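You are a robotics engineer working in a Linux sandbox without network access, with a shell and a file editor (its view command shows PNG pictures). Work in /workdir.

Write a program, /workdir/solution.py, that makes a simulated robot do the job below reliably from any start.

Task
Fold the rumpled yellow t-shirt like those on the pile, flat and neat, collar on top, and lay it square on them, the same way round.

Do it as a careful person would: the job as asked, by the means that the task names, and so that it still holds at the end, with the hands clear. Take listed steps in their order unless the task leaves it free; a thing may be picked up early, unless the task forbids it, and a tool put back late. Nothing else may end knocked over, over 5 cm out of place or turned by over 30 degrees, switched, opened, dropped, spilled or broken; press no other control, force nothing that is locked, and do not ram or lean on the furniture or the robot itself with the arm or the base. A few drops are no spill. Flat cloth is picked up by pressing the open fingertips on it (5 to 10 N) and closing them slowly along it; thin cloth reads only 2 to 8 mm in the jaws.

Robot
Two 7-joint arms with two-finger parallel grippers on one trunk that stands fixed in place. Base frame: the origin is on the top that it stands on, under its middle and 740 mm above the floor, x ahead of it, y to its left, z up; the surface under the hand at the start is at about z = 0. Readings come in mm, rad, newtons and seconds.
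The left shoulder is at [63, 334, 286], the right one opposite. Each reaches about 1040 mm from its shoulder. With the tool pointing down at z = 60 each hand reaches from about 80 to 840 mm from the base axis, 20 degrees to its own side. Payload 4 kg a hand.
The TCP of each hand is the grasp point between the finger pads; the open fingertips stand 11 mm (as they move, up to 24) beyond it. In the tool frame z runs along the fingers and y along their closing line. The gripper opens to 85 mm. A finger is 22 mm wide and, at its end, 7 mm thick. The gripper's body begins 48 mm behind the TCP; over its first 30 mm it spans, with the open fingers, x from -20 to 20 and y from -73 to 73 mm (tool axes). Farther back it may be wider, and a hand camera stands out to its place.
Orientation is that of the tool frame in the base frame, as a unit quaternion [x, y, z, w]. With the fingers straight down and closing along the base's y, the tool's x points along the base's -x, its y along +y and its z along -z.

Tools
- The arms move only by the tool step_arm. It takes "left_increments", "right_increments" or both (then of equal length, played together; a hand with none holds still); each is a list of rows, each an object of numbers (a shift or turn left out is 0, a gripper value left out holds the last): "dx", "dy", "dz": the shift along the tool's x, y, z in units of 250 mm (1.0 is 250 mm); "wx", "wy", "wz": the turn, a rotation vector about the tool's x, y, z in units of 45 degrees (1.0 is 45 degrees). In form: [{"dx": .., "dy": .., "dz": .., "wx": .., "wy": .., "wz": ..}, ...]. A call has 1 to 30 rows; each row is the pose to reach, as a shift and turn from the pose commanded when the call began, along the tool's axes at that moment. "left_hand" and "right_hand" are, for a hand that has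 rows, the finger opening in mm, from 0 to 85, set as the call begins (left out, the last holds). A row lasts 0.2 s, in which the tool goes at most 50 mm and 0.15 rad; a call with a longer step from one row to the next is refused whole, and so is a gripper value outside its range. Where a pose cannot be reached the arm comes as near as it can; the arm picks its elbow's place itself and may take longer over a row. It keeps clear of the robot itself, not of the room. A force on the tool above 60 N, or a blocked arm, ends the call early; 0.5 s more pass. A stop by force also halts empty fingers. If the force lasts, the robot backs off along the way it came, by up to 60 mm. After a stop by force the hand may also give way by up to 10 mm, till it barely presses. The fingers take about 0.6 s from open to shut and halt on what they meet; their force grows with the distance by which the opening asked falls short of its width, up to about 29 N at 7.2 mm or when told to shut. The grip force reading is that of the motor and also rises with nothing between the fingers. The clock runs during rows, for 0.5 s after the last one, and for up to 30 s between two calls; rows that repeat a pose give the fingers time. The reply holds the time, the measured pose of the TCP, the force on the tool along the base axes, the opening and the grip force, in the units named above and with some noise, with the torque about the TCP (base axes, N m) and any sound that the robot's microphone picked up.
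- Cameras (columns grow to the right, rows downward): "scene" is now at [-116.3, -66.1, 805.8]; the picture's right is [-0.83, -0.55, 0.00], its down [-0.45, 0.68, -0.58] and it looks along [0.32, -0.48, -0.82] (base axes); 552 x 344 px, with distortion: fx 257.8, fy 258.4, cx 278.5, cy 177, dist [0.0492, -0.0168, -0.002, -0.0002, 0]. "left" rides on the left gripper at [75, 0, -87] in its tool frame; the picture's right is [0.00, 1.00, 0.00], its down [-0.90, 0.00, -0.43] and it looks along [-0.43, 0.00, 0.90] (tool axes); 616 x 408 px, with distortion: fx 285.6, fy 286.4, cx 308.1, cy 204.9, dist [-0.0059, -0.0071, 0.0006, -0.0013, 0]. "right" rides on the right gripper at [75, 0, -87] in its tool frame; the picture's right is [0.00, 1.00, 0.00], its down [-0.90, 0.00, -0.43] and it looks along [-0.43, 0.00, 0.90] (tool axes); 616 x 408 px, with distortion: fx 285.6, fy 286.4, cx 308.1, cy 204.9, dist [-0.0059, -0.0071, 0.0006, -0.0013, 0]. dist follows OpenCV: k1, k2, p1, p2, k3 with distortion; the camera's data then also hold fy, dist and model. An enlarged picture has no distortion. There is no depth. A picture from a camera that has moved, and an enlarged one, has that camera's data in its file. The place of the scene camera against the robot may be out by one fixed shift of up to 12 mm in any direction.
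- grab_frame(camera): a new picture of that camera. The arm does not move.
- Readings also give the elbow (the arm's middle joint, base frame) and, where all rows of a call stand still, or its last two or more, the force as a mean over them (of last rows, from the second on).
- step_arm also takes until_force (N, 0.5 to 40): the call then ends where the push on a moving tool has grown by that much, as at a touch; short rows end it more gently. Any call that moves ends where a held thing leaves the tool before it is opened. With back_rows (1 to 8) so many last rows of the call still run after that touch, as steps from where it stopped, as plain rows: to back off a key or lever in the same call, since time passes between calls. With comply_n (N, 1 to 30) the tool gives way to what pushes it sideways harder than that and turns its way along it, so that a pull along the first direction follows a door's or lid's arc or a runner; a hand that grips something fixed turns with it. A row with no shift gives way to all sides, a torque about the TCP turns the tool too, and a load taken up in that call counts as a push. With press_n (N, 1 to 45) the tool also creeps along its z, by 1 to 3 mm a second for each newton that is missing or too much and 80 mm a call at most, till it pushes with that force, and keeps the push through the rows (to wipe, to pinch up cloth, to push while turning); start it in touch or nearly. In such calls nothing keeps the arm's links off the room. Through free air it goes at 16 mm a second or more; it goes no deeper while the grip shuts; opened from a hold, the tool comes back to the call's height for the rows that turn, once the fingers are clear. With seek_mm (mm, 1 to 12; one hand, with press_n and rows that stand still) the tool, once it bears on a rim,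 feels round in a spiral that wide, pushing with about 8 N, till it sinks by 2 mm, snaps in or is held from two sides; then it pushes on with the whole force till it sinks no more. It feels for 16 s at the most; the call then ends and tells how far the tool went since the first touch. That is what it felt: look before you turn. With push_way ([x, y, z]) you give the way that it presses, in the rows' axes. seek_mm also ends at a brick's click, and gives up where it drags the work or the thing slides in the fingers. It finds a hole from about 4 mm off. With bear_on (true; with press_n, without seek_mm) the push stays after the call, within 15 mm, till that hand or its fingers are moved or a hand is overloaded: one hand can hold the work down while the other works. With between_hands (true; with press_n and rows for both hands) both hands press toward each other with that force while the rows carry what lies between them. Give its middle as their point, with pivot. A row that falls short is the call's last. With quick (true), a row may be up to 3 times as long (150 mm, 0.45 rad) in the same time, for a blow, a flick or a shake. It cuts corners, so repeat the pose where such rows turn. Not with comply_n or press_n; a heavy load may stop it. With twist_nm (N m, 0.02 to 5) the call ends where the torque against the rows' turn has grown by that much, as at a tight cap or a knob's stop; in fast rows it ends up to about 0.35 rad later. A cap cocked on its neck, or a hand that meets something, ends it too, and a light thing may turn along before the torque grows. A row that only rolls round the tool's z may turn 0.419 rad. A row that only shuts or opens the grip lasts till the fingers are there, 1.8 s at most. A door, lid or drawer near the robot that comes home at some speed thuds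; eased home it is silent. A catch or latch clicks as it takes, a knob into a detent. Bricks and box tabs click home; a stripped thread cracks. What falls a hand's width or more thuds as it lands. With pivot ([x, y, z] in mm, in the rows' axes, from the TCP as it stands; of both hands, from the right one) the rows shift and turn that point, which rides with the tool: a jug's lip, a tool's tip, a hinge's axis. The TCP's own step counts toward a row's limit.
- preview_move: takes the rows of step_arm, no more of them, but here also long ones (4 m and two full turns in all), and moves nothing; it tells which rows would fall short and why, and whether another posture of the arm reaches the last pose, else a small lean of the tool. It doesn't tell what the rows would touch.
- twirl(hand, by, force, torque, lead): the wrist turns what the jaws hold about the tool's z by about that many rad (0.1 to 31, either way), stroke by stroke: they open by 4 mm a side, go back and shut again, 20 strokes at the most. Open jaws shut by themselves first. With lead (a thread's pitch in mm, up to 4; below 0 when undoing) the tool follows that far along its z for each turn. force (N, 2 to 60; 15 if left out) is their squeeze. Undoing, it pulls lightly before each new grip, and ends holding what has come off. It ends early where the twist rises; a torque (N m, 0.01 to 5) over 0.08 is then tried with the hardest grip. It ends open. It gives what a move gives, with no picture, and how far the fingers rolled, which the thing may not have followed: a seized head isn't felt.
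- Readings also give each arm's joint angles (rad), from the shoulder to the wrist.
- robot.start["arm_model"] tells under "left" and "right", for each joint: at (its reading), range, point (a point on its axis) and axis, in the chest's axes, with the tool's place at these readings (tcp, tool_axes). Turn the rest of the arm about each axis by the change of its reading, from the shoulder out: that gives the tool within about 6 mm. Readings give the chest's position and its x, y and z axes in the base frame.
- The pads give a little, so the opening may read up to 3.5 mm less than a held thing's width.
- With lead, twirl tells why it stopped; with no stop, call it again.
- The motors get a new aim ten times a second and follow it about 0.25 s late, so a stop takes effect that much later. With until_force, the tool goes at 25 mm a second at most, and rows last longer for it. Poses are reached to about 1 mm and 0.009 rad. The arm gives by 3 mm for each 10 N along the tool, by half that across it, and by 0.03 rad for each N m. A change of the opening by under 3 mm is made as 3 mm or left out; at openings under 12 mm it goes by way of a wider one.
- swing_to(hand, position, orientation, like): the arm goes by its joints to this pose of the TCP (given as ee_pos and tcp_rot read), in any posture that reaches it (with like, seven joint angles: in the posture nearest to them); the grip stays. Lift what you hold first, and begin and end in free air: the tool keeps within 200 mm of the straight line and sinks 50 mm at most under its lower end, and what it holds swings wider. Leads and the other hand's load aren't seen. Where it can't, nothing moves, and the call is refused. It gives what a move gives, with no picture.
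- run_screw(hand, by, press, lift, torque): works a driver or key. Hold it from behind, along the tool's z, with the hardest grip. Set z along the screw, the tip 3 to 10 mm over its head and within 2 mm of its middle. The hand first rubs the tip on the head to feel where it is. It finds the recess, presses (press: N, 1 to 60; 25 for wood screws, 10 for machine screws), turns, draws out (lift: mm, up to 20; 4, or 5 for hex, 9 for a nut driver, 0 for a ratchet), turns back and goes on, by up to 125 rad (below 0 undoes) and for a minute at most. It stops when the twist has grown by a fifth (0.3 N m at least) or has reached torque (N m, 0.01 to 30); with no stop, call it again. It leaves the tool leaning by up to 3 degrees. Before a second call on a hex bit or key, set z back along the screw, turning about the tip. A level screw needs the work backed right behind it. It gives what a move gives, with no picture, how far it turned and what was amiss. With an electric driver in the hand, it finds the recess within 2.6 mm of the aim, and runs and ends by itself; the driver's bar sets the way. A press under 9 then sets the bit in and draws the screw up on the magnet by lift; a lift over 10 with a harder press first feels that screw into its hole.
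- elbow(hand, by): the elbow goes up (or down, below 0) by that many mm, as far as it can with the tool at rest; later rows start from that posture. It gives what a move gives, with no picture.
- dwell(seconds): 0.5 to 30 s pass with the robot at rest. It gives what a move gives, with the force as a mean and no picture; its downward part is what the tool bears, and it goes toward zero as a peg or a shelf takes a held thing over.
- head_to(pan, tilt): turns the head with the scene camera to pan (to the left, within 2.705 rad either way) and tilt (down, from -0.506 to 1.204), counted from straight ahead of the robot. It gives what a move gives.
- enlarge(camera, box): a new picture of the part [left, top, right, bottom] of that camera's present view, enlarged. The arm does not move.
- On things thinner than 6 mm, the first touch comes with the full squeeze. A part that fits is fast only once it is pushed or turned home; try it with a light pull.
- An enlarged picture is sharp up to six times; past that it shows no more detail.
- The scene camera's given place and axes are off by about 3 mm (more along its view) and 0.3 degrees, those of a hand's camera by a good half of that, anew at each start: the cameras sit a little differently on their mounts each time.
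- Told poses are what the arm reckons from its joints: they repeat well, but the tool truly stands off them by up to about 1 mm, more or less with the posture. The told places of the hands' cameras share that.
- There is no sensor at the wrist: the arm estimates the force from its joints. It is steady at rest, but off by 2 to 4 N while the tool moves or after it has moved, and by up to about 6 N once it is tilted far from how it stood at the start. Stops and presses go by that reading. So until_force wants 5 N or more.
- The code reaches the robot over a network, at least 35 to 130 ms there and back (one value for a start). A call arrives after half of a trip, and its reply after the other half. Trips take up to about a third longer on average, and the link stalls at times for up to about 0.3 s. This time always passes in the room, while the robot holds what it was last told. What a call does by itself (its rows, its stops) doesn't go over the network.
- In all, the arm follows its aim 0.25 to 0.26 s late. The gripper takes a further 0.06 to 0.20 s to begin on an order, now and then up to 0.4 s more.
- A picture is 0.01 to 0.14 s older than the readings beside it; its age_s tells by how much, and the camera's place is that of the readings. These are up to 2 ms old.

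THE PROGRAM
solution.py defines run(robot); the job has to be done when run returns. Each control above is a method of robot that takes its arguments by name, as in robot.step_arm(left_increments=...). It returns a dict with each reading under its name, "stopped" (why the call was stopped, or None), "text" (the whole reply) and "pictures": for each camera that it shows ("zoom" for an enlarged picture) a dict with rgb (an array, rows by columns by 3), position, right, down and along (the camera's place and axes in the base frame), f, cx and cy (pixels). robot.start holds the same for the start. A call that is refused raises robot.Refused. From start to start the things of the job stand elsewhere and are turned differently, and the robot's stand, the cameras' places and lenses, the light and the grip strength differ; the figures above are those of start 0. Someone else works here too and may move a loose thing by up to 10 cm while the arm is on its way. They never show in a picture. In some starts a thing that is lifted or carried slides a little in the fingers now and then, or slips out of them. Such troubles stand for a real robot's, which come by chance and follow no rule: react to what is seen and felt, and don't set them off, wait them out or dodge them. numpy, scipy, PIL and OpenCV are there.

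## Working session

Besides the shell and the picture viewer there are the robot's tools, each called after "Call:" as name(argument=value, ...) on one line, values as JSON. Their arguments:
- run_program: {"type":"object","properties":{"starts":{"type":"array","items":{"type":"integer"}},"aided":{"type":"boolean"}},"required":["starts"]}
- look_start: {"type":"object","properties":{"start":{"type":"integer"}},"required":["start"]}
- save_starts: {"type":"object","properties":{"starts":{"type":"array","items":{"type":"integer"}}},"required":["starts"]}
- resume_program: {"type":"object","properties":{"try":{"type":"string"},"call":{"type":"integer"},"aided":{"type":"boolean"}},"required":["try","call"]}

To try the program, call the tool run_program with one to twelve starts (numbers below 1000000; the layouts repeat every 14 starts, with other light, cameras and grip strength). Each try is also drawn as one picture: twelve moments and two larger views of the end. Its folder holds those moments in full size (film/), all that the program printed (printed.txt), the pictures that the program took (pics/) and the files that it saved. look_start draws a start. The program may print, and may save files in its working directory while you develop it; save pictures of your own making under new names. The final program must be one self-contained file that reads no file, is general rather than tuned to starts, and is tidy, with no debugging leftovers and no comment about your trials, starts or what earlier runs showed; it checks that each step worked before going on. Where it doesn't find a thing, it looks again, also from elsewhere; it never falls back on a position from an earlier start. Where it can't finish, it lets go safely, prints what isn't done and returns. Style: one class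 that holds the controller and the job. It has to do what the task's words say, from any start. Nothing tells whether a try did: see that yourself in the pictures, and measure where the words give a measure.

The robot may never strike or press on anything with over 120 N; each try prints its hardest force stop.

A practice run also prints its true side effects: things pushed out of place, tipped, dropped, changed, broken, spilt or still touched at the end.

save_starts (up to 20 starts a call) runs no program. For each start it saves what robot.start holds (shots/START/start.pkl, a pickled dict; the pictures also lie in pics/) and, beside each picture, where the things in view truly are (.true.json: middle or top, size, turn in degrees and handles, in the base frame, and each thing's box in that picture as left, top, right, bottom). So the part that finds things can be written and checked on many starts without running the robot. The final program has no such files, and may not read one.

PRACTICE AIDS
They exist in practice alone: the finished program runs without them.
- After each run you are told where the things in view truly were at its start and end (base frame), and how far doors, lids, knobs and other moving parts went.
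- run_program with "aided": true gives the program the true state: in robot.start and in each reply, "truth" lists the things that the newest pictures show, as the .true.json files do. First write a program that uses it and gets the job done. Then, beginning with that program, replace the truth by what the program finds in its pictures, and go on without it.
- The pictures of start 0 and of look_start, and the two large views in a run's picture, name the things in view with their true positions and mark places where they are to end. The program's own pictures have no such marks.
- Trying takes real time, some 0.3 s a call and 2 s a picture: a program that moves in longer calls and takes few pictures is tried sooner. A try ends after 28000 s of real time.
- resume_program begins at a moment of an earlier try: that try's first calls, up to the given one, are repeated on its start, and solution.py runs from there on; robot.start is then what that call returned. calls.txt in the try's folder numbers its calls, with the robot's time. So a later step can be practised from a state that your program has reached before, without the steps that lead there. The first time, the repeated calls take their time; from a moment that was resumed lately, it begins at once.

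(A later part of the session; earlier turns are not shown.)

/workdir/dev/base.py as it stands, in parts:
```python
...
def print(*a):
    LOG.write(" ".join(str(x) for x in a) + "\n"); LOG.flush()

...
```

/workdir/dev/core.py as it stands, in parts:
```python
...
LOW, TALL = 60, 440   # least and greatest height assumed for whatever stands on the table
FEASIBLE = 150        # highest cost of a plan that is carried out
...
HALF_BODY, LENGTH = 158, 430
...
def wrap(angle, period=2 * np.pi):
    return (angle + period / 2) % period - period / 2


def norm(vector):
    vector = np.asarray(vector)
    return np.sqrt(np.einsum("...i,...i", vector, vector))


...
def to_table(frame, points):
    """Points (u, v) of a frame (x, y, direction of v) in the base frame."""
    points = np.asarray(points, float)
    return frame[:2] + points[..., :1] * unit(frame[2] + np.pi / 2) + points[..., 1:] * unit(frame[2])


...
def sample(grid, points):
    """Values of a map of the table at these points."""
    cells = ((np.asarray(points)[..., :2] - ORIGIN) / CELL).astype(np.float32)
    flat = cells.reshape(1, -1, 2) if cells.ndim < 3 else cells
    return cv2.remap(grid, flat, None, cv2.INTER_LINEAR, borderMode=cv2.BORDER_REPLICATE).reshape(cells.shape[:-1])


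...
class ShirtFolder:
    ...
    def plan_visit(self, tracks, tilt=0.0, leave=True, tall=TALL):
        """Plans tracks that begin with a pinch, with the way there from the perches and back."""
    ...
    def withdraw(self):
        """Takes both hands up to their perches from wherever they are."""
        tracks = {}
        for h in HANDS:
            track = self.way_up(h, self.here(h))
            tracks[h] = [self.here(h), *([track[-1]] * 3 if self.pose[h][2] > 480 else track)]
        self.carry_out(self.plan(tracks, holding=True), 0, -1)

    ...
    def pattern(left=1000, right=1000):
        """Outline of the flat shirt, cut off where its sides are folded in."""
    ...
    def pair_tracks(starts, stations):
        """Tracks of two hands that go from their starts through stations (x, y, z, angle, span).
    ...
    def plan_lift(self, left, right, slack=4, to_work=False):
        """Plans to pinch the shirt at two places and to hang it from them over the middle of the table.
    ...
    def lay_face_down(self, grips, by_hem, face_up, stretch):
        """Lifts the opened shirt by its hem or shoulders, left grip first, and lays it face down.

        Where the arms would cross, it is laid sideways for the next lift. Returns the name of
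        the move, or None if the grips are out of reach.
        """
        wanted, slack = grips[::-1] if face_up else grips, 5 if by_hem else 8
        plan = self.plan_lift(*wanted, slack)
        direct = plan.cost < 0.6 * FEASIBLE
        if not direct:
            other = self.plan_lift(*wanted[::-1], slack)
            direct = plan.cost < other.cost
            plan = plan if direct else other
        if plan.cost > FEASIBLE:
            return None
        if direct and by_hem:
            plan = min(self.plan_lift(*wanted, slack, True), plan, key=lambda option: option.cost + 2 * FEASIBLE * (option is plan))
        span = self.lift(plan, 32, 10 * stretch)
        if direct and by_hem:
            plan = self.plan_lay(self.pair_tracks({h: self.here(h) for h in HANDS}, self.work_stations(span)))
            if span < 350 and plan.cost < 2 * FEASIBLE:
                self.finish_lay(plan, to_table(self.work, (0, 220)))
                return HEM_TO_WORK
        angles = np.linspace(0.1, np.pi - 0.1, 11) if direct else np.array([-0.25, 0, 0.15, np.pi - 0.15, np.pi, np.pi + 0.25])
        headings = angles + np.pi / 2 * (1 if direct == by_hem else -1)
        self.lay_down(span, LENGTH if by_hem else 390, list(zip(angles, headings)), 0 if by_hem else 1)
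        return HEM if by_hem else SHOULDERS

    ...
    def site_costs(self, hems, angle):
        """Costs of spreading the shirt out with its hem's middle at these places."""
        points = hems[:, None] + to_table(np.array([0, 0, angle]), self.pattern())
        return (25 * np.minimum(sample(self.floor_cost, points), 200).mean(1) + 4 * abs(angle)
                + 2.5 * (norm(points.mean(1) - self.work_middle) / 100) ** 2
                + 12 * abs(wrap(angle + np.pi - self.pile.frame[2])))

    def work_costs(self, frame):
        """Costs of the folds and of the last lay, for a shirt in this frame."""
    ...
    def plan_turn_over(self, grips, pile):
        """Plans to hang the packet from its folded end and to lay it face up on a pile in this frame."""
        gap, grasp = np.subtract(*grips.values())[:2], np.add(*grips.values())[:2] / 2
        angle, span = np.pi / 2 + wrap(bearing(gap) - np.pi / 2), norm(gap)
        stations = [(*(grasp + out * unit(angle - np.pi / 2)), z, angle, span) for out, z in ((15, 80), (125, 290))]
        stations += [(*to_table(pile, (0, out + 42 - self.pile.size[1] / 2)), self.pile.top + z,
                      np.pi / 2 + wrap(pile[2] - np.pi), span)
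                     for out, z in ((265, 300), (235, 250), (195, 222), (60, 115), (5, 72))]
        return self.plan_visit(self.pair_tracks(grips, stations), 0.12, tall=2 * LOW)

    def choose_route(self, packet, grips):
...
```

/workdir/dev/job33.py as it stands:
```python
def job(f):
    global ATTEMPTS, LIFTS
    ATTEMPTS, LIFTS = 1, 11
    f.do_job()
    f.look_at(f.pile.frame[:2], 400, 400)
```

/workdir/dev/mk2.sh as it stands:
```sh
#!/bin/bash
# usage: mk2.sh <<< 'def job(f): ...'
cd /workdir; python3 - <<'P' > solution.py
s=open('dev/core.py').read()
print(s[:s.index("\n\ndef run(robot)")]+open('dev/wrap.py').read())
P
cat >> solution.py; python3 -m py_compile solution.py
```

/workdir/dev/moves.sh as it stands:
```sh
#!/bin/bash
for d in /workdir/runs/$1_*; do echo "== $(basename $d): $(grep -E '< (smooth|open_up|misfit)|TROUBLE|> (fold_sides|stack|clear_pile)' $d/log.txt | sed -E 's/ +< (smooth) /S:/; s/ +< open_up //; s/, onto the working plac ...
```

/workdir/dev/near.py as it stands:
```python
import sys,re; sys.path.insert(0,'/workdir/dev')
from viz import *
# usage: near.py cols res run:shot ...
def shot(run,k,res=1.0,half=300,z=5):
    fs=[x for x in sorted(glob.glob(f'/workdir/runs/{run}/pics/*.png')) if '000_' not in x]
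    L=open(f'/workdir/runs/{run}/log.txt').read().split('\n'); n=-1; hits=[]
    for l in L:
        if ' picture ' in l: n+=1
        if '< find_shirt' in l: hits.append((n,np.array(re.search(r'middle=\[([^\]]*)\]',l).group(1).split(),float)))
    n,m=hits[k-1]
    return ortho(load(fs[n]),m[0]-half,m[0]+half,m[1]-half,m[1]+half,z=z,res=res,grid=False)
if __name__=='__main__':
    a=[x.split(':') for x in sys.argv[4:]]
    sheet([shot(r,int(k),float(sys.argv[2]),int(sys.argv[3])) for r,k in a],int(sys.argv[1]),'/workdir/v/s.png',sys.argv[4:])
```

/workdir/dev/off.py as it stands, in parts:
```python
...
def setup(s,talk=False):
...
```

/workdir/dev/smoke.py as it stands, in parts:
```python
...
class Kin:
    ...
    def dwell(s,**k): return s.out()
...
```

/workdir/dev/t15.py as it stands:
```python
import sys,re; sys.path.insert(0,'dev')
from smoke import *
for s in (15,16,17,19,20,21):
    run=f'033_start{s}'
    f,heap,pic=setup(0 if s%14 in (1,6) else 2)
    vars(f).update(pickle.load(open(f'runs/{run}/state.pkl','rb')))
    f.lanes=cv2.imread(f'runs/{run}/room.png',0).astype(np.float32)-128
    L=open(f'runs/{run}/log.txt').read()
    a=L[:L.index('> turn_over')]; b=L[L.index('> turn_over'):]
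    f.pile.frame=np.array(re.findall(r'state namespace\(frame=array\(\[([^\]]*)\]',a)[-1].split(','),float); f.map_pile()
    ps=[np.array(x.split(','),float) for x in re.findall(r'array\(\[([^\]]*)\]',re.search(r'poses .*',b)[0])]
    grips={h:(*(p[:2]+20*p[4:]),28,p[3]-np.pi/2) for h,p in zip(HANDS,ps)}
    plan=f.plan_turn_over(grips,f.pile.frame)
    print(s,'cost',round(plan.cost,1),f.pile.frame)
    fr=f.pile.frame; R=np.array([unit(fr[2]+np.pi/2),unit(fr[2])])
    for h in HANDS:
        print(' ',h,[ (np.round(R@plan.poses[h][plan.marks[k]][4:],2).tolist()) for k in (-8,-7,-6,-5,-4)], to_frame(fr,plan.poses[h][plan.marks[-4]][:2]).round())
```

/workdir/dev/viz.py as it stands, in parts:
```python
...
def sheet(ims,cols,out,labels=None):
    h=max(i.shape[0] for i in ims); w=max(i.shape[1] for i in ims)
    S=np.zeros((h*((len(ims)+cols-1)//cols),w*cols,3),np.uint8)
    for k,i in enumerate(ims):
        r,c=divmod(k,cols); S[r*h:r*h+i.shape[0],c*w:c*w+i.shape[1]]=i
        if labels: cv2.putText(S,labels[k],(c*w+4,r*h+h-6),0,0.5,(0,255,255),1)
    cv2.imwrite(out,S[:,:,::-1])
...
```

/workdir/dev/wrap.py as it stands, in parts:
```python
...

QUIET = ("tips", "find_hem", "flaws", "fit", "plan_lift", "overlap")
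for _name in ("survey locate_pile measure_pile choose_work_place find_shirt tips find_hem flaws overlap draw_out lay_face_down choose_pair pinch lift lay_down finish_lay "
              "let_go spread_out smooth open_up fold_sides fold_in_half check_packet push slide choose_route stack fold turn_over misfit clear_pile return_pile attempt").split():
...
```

View /workdir/v/s.png

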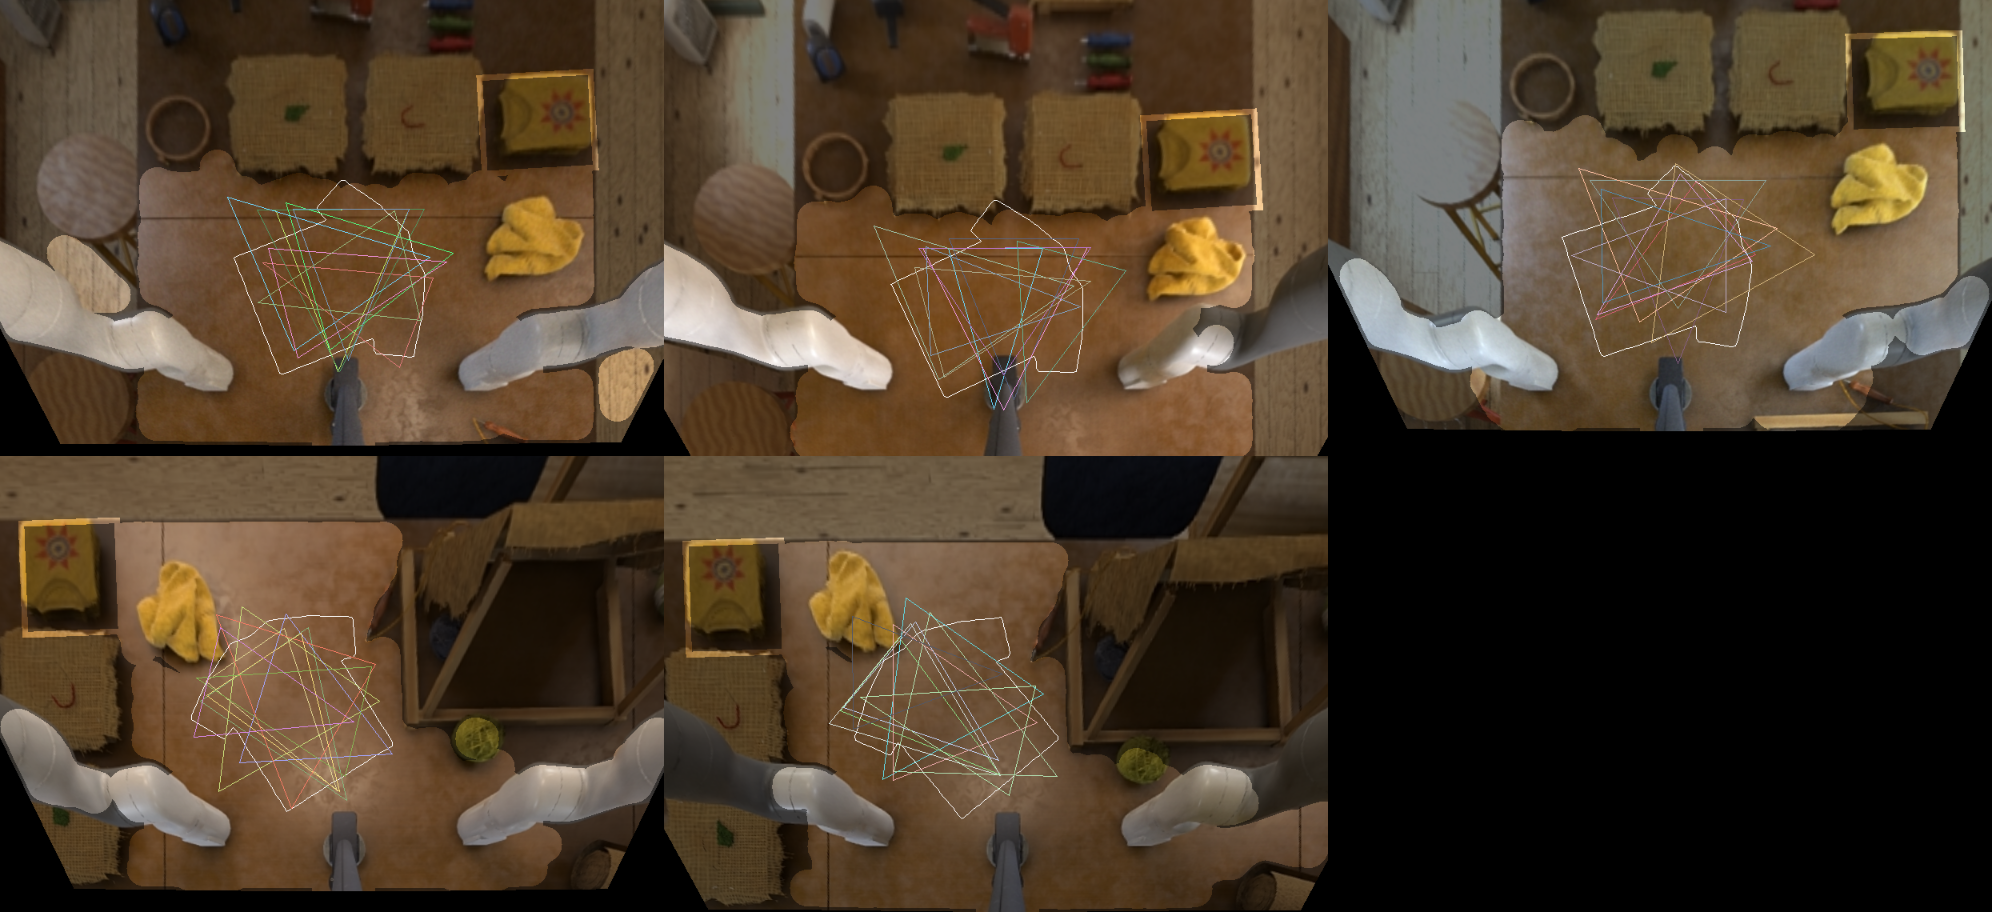

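```bash
cd /workdir; cat > dev/t17.py <<'E'
import sys; sys.path.insert(0,'dev')
from smoke import *
f,heap,pic=setup(4); f.robot=Kin(f.robot.start); f.reply=f.robot.dwell(); f.withdraw()
f.work_middle=np.array([254.,0])
P=f.pattern(); body=P[abs(P[:,0])<=HALF_BODY+1]
res=[]
for a in map(float,sys.argv[1:]):
  for y in range(100,330,30):
    x=60
    while norm(to_table(np.array([x,y,a]),body)).min()<56 or x<100: x+=4
    for dx in (0,15):
        fr=np.array([x+dx,y,a]); c=list(f.work_costs(fr))
        room=sample(f.room,to_table(fr,[(142,18),(175,345),(158,250)]))
        print(fr,np.round(c),round(sum(c)),round(f.site_costs(fr[None,:2],a)[0]),room.round())
E
export OMP_NUM_THREADS=1; (python3 dev/t17.py -1.6 -1.45 > /tmp/a.txt 2>&1 &  python3 dev/t17.py -1.3 -1.15 > /tmp/b.txt 2>&1; wait); cat /tmp/a.txt /tmp/b.txt; python3 - <<'E'
import sys; sys.path.insert(0,'dev')
from near import *
sheet([shot('033_start18',6,0.7,330,0),shot('033_start18',5,0.7,330,0)],2,'v/s.png')
E
```

```text
[100.  100.   -1.6] [1726.  565.   11.  146.] 2448 1500 [194. 173. 204.]
[115.  100.   -1.6] [1880.  291.   10.  148.] 2329 1312 [179. 158. 189.]
[100.  130.   -1.6] [1355.  378.   10.   98.] 1842 1435 [200. 178. 199.]
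[115.  130.   -1.6] [1511.  170.    9.   98.] 1788 1243 [185. 163. 184.]
[100.  160.   -1.6] [886. 332.  10. 112.] 1340 1360 [206. 184. 201.]
[115.  160.   -1.6] [1095.  169.   11.  103.] 1377 1167 [193. 169. 186.]
[100.  190.   -1.6] [716. 317.  10.  65.] 1107 1311 [202. 190. 203.]
[115.  190.   -1.6] [839. 176.  10.  61.] 1086 1119 [187. 176. 188.]
[100.  220.   -1.6] [529. 238.  13.  95.] 876 1304 [204. 185. 192.]
[115.  220.   -1.6] [732. 148.  10.  62.] 952 1112 [189. 170. 177.]
[100.  250.   -1.6] [948. 333.  14. 108.] 1403 1337 [210. 187. 186.]
[115.  250.   -1.6] [1351.  203.   10.  108.] 1673 1138 [195. 172. 171.]
[100.  280.   -1.6] [867. 641.  29. 261.] 1799 1403 [181. 189. 180.]
[115.  280.   -1.6] [1258.  385.   16.  337.] 1996 1196 [184. 174. 165.]
[100.  310.   -1.6] [1478. 1345.   42. 1152.] 4017 1476 [151. 179. 180.]
[115.  310.   -1.6] [2056. 1032.   25. 1010.] 4123 1269 [154. 166. 165.]
[204.   100.    -1.45] [377.  56.  61.  80.] 573 259 [98. 27. 59.]
[219.   100.    -1.45] [280.  52. 150.  35.] 517 247 [86. 16. 44.]
[200.   130.    -1.45] [597.  32.  53.  56.] 738 188 [108.  43.  65.]
[215.   130.    -1.45] [451.  34. 102.  37.] 623 172 [94. 28. 50.]
[200.   160.    -1.45] [641.  21.  55.  35.] 753 125 [102.  42.  67.]
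[215.   160.    -1.45] [471.  21. 136.  32.] 659 118 [87. 28. 52.]
[196.   190.    -1.45] [668.  20.  52.  54.] 794 92 [105.  39.  72.]
[211.   190.    -1.45] [506.  20. 135.  46.] 707 83 [90. 24. 57.]
[192.   220.    -1.45] [609.  86.  48.  70.] 813 107 [115.  45.  69.]
[207.   220.    -1.45] [504.  54.  91.  45.] 693 82 [100.  30.  60.]
[188.   250.    -1.45] [832. 249.  45.  85.] 1211 203 [123.  51.  57.]
[203.   250.    -1.45] [704. 236.  72.  67.] 1079 148 [108.  36.  42.]
[184.   280.    -1.45] [1437.  428.   41.   93.] 1999 343 [123.  56.  59.]
[199.   280.    -1.45] [1351.  367.   59.   77.] 1854 266 [108.  41.  44.]
[160.   310.    -1.45] [2517.  933.   37.  536.] 4023 502 [153.  73.  89.]
[175.   310.    -1.45] [2656.  798.   38.  345.] 3838 470 [138.  64.  75.]
[196.  100.   -1.3] [114.  45. 417. 198.] 774 303 [115.   3.  37.]
[211.  100.   -1.3] [ 77.  39. 668.  86.] 870 327 [102. -14.  22.]
[188.  130.   -1.3] [169.  39. 386.  78.] 672 219 [117.   9.  47.]
[203.  130.   -1.3] [108.  43. 627.  32.] 810 240 [102.  -8.  32.]
[180.  160.   -1.3] [201.  28. 263.  50.] 542 149 [121.   9.  56.]
[195.  160.   -1.3] [141.  28. 594.  34.] 796 167 [106.  -8.  41.]
[172.  190.   -1.3] [246.  23. 140.  51.] 460 95 [135.  19.  61.]
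[187.  190.   -1.3] [165.  24. 350.  29.] 568 105 [120.   4.  53.]
[164.  220.   -1.3] [263.  39.  86.  49.] 437 82 [149.  29.  49.]
[179.  220.   -1.3] [170.  55. 227.  37.] 489 81 [134.  14.  35.]
[156.  250.   -1.3] [321.  71.  60.  61.] 513 141 [153.  39.  55.]
[171.  250.   -1.3] [281. 329. 103.  48.] 761 111 [138.  24.  40.]
[148.  280.   -1.3] [721. 143.  54.  63.] 981 287 [158.  49.  71.]
[163.  280.   -1.3] [735. 702.  71.  53.] 1562 215 [149.  41.  59.]
[136.  310.   -1.3] [1357.  312.   68.  131.] 1868 483 [127.  34.  98.]
[151.  310.   -1.3] [1507. 1038.  134.   95.] 2774 384 [136.  22.  84.]
[192.   100.    -1.15] [ 83.  44. 703.  76.] 906 384 [119. -38.  15.]
[207.   100.    -1.15] [ 61.  53. 718.  50.] 882 457 [104. -53.  -1.]
[180.   130.    -1.15] [ 59.  42. 682. 129.] 913 278 [126. -31.  30.]
[195.   130.    -1.15] [ 56.  43. 706.  46.] 851 332 [111. -46.  15.]
[164.   160.    -1.15] [ 57.  43. 634.  87.] 821 179 [146. -13.  47.]
[179.   160.    -1.15] [ 48.  43. 673.  29.] 793 214 [131. -28.  40.]
[152.   190.    -1.15] [ 59.  30. 364.  51.] 505 119 [164.   1.  32.]
[167.   190.    -1.15] [ 44.  33. 636.  22.] 735 144 [149. -15.  20.]
[136.   220.    -1.15] [83. 28. 95. 54.] 259 114 [179.  22.  49.]
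[151.   220.    -1.15] [ 56.  31. 217.  38.] 342 108 [164.   9.  34.]
[124.   250.    -1.15] [104.  56.  98.  45.] 303 168 [151.  33.  72.]
[139.   250.    -1.15] [ 77.  35. 193.  44.] 349 139 [157.  23.  60.]
[112.   280.    -1.15] [242. 204. 197.  46.] 689 295 [118.  16.  97.]
[127.   280.    -1.15] [268. 103. 347.  27.] 745 225 [126.   4.  83.]
[100.   310.    -1.15] [484. 483.  59. 117.] 1144 483 [ 86.  36. 101.]
[115.   310.    -1.15] [633. 301.  95.  96.] 1125 366 [95. 25. 86.]
```

View /workdir/v/s.png

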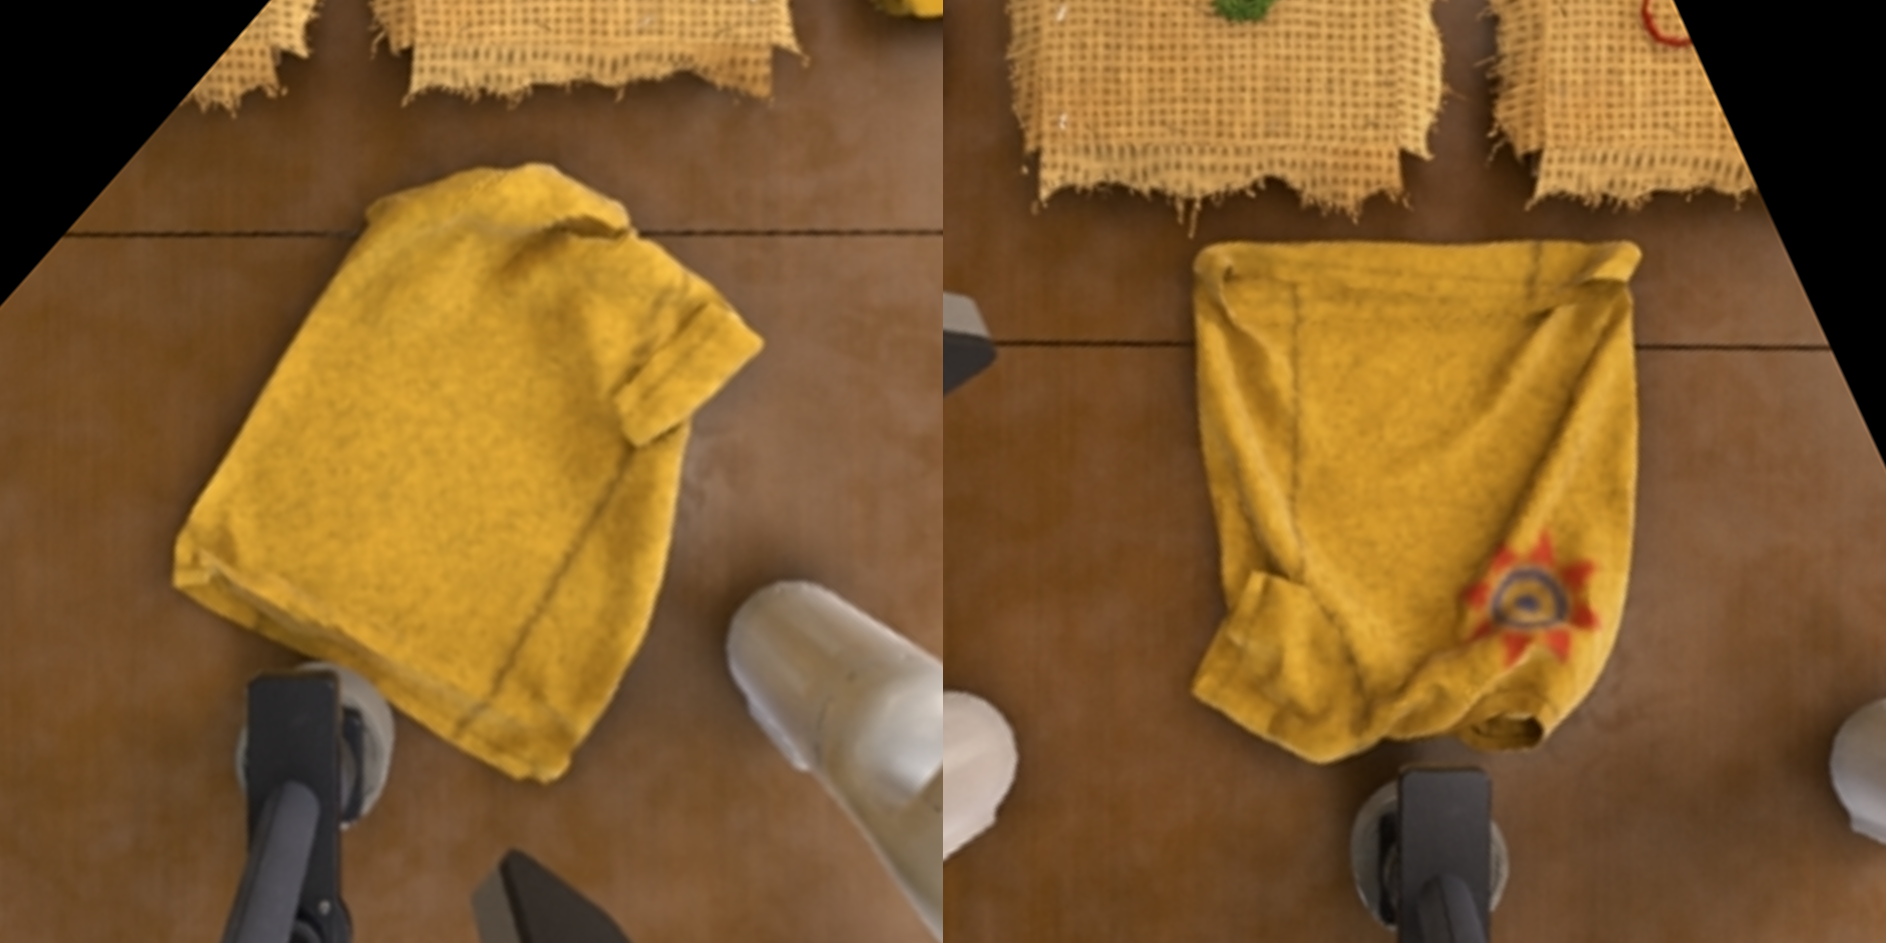

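```bash
cd /workdir; python3 - <<'E'
s=open('dev/core.py').read()
def rep(a,b,n=1):
    global s
    assert s.count(a)==n,(s.count(a),a)
    s=s.replace(a,b)
rep('''        stations += [(*to_table(pile, (0, out + 42 - self.pile.size[1] / 2)), self.pile.top + z,
                      np.pi / 2 + wrap(pile[2] - np.pi), span)
                     for out, z in ((265, 300), (235, 250), (195, 222), (60, 115), (5, 72))]
        return self.plan_visit(self.pair_tracks(grips, stations), 0.12, tall=2 * LOW)
''','''        stations += [(*to_table(pile, (0, out - self.pile.size[1] / 2)), self.pile.top + z,
                      np.pi / 2 + wrap(pile[2] - np.pi), span)
                     for out, z in ((312, 300), (282, 250), (242, 222), (108, 115), (54, 71))]
        # Both hands lean alike, so that the packet hangs square between them.
        tracks = {h: [*track[:-4], *((*point, -lean) for point, lean in zip(track[-4:], (0.25, 0.25, 0.38, 0.48)))]
                  for h, track in self.pair_tracks(grips, stations).items()}
        return self.plan_visit(tracks, 0.12, tall=2 * LOW)
''')
rep('''        if direct and by_hem:
            plan = min(self.plan_lift(*wanted, slack, True), plan, key=lambda option: option.cost + 2 * FEASIBLE * (option is plan))
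''','''        if direct and by_hem:
            onward = self.plan_lift(*wanted, slack, to_work=True)
            plan = onward if onward.cost < plan.cost + 2 * FEASIBLE else plan
''')
open('dev/core.py','w').write(s)
E
export OMP_NUM_THREADS=1; python3 dev/t15.py; cat dev/t11.py
```

```text
15 cost 124.9 [ 438.11 -376.59    1.61]
  left [[0.01, -0.3], [0.07, -0.25], [0.0, -0.25], [-0.13, -0.38], [-0.2, -0.48]] [-69. -48.]
  right [[-0.44, -0.17], [-0.42, -0.26], [-0.42, -0.26], [-0.27, -0.38], [-0.2, -0.48]] [ 77. -48.]
16 cost 37430.7 [699.06 337.81  -3.06]
  left [[-0.01, 0.15], [-0.07, 0.25], [-0.14, 0.25], [-0.5, 0.37], [-0.43, 0.47]] [-68. -67.]
  right [[-0.45, -0.04], [-0.7, 0.24], [-0.7, 0.24], [-0.71, 0.37], [-0.71, 0.47]] [ 91. -67.]
17 cost 30136.5 [706.88 238.38  -3.04]
  left [[0.28, 0.18], [0.28, 0.25], [0.35, 0.25], [0.71, 0.37], [0.71, 0.47]] [-86. -67.]
  right [[-0.46, 0.1], [-0.56, 0.26], [-0.7, 0.26], [-0.69, 0.39], [-0.69, 0.49]] [ 86. -67.]
19 cost 39187.4 [699.39 331.64  -3.04]
  left [[-0.02, 0.15], [-0.08, 0.25], [-0.08, 0.25], [-0.22, 0.38], [-0.22, 0.48]] [-68. -68.]
  right [[-0.61, 0.09], [-0.71, 0.24], [-0.71, 0.24], [-0.71, 0.37], [-0.71, 0.47]] [ 86. -68.]
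20 cost 69.8 [ 425.41 -345.71    1.61]
  left [[0.16, -0.29], [0.14, -0.25], [0.14, -0.25], [0.01, -0.38], [-0.06, -0.48]] [-72. -49.]
  right [[-0.29, -0.16], [-0.35, -0.26], [-0.35, -0.26], [-0.27, -0.39], [-0.2, -0.48]] [ 78. -49.]
21 cost 24372.3 [651.97 357.83  -3.06]
  left [[-0.01, 0.15], [-0.07, 0.25], [-0.14, 0.25], [-0.42, 0.38], [-0.41, 0.48]] [-67. -66.]
  right [[-0.46, 0.11], [-0.63, 0.26], [-0.7, 0.26], [-0.7, 0.39], [-0.69, 0.49]] [ 89. -66.]
import sys; sys.path.insert(0,'dev')
from smoke import *
ims=[]
for s in map(int,sys.argv[1:]):
    f,heap,pic=setup(s); f.robot=Kin(f.robot.start); f.reply=f.robot.dwell(); f.work=np.array(WORK[s],float); f.withdraw()
    w,l=f.pile.size
    fr=np.array([*to_table(f.work,(0,315)),f.work[2]]); rect=np.array([(-1,-1),(1,-1),(1,1),(-1,1)])*[w/2,l/2]
    p=synth(f,to_table(fr,rect)); g=f.fold_end_grips(p,fr); t=time.time()
    route=f.choose_route(p,g); print(s,np.round(route).tolist(),round(time.time()-t))
    im=f.overhead(pic,0)[0].astype(np.uint8).copy(); im[f.lanes<0]//=2
    for r in route+[fr]: cv2.polylines(im,[np.array([px(p) for p in to_table(r,rect)])],True,(0,255,255),1)
    for a,b in zip(route,route[1:]):
        for plan in (f.plan_push(a,b,False),f.plan_push(b,a,True)):
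            (h,P),=plan.poses.items(); print('   push',h,round(plan.cost),P[plan.marks[3]],P[plan.marks[4]])
    plan=f.plan_turn_over(g,route[-1]); print('   lay',round(plan.cost),[P[plan.marks[-4]] for P in plan.poses.values()])
    ims.append(cv2.resize(up(im),None,fx=0.8,fy=0.8))
sheet(ims,3,f'v/s{sys.argv[1]}.png')
```

```bash
cd /workdir; export OMP_NUM_THREADS=1; sed -i 's/^WORK=.*/WORK={0:(198,216,-1.19),4:(136,224,-1.13),11:(246,224,-1.25),2:(184,8,0.56),7:(182,-8,0.69)}/' dev/smoke.py; (python3 dev/t11.py 0 4 11 > /tmp/a.txt 2>&1 &  python3 dev/t11.py 2 7 > /tmp/b.txt 2>&1; wait); cat /tmp/a.txt /tmp/b.txt
```

```text
0 [[682.0, -485.0, 2.0], [442.0, -498.0, 2.0], [432.0, -319.0, 2.0]] 11
   push right 5 [ 810.1  -477.88   18.      3.2     0.21    0.01] [ 545.71 -492.57   18.      3.2    -0.      0.  ]
   push right 4 [ 310.07 -505.66   18.      3.2     0.     -0.  ] [ 578.66 -490.74   18.      3.2    -0.      0.  ]
   push right 2 [ 450.77 -649.58   18.      1.63    0.      0.  ] [ 439.18 -440.9    18.      1.63    0.     -0.  ]
   push right 2 [ 423.98 -167.32   18.      1.63    0.      0.  ] [ 435.57 -376.     18.      1.63    0.     -0.  ]
   lay 31 [array([ 511.75, -362.16,  109.  ,    3.19,    0.02,   -0.48]), array([ 354.28, -370.87,  109.  ,    3.19,    0.23,   -0.47])]
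4 [[582.0, -485.0, 2.0], [362.0, -499.0, 2.0], [351.0, -319.0, 2.0]] 4
   push right 3 [ 714.25 -476.86   18.      3.2     0.     -0.  ] [ 465.72 -492.16   18.      3.2    -0.      0.  ]
   push right 22 [ 230.17 -506.65   18.      3.2     0.     -0.  ] [ 478.7  -491.36   18.      3.2    -0.      0.  ]
   push right 3 [ 371.72 -649.73   18.      1.63    0.      0.  ] [ 358.88 -441.12   18.      1.63    0.     -0.  ]
   push right 7 [ 342.05 -167.64   18.      1.63    0.      0.  ] [ 354.89 -376.24   18.      1.63    0.     -0.  ]
   lay 37 [array([ 436.2 , -361.69,  109.  ,    3.19,   -0.26,   -0.49]), array([ 278.21, -371.35,  109.  ,    3.19,    0.02,   -0.48])]
11 [[782.0, -584.0, 2.0], [462.0, -593.0, 2.0], [454.0, -324.0, 2.0]] 21
   push right 11 [ 901.85 -580.48   18.      3.17    0.63    0.02] [ 562.79 -590.45   18.      3.17    0.14    0.  ]
   push right 3 [ 329.7  -597.3    18.      3.17    0.     -0.  ] [ 678.54 -587.04   18.      3.17   -0.      0.  ]
   push right 4 [ 466.59 -744.84   18.      1.6     0.      0.  ] [ 457.8  -445.97   18.      1.6     0.     -0.  ]
   push right 2 [ 449.75 -172.09   18.      1.6     0.      0.  ] [ 458.54 -470.96   18.      1.6     0.     -0.  ]
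   lay 35 [array([ 530.8 , -369.2 ,  109.  ,    3.17,    0.09,   -0.48]), array([ 373.36, -373.84,  109.  ,    3.17,    0.3 ,   -0.47])]
2 [[685.0, 681.0, -3.0], [697.0, 341.0, -3.0]] 8
   push left 8 [680.49 805.02  18.     4.75  -0.02   0.42] [693.59 444.66  18.     4.75   0.    -0.  ]
   push left 4 [702.17 208.81  18.     4.75   0.     0.  ] [688.76 577.57  18.     4.75   0.    -0.  ]
   lay 35 [array([742.36, 421.83, 109.  ,   1.61,   0.48,  -0.12]), array([748.35, 257.11, 109.  ,   1.61,   0.46,   0.51])]
7 [[635.0, 681.0, -3.0], [644.0, 401.0, -3.0]] 6
   push left 5 [630.86 809.23  18.     4.74  -0.01   0.21] [640.69 504.59  18.     4.74   0.    -0.  ]
   push left 4 [648.3  268.71  18.     4.74   0.     0.  ] [638.34 577.55  18.     4.74   0.    -0.  ]
   lay 37 [array([689.36, 481.81, 109.  ,   1.6 ,   0.48,  -0.13]), array([694.63, 316.66, 109.  ,   1.6 ,   0.47,   0.5 ])]
```

```bash
cd /workdir; export OMP_NUM_THREADS=1; sed -i 's/find_hem flaws overlap draw_out/find_hem find_shoulders flaws overlap draw_out/; s/QUIET = ("tips", /QUIET = ("tips", "find_shoulders", /' dev/wrap.py; sed -i 's/s\/, onto the working place\/W\//s\/, onto the working place| to work\/W\//' dev/moves.sh; sed -i 's/ATTEMPTS, LIFTS = 1, 11/ATTEMPTS, LIFTS = 1, 12/' dev/job33.py; dev/mk2.sh < dev/job33.py; (python3 dev/dry.py 0 > /tmp/a.txt 2>&1 &  python3 dev/dry.py 7 > /tmp/b.txt 2>&1; wait); cat /tmp/a.txt /tmp/b.txt | cut -c1-140
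```

```text
The shirt lies folded on the pile.
[0s 17r] > draw_out ((294.45, -361.50, 28, 2.62))
[0s 18r] > lay_face_down (((250.41, -196.69, 28, -2.03), (94.55, 23.41, 28, -2.93)), False, False, False)
[0s 19r] > lay_face_down (((83.24, 25.19, 28, 3.69), (226.25, -207.50, 28, 3.69)), True, False, True)
[0s 20r] > lay_face_down (((451.91, 153.23, 28, 0.43), (466.10, -110.77, 28, -0.47)), False, False, True)
[0s 21r] > choose_pair (({point=[124. 146.] fill=0.27}, {point=[ 314. -150.] fill=0.29}, {point=[ 476. -134.] fill=0.35}, {point=[ 380. -156
[0s 22r] > lay_face_down (((338.07, 261.26, 28, 1.95), (68.23, 152.97, 28, 1.95)), True, False, False)
[0s 23r] > fold ({cost=47.76}, 26, the side)
[0s 23r] > fold ({cost=13.27}, 26, the side)
[0s 23r] > fold ({cost=21.26}, 38, the hem)
[0s 35r] > push ([ 445.24 -502.37    1.65])
[0s 35r] > push ([ 431.44 -322.9     1.65])
[0s 35r] > turn_over ({area=41880 box=((316.48, -80.21), (186.44, 225.81), 21.80) middle=[317.01 -80.32] squareness=0.99 ink=0}, [316.48 -80
[0s 36r] > push ([ 445.24 -502.37    1.65])
[0s 36r] > push ([ 684.54 -483.96    1.65])

The shirt lies folded on the pile.
[0s 11r] > draw_out ((508.03, 281.22, 28, -2.01))
[0s 11r] > lay_face_down (((167.94, 91.67, 28, 4.03), (395.93, -93.91, 28, 4.03)), True, False, False)
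[0s 12r] > choose_pair (({point=[452.  56.] fill=0.29}, {point=[534. 280.] fill=0.30}, {point=[524. 188.] fill=0.32}), None)
[0s 13r] > lay_face_down (((181.61, 126.80, 28, 3.82), (354.79, -90.00, 28, 3.82)), True, False, True)
[0s 14r] > lay_face_down (((177.43, 49.22, 28, 4.26), (435.94, -76.53, 28, 4.26)), True, False, False)
[0s 14r] > fold ({cost=4.71}, 26, the side)
[0s 14r] > fold ({cost=13.54}, 26, the side)
[0s 14r] > fold ({cost=36.98}, 38, the hem)
[0s 21r] > push ([649.11 398.41  -3.09])
[0s 21r] > turn_over ({area=41296 box=((428.00, 195.00), (223.47, 184.87), 39.14) middle=[428. 195.] squareness=1.00 ink=0}, [428.   195.   
[0s 21r] > push ([634.   678.    -3.09])
```

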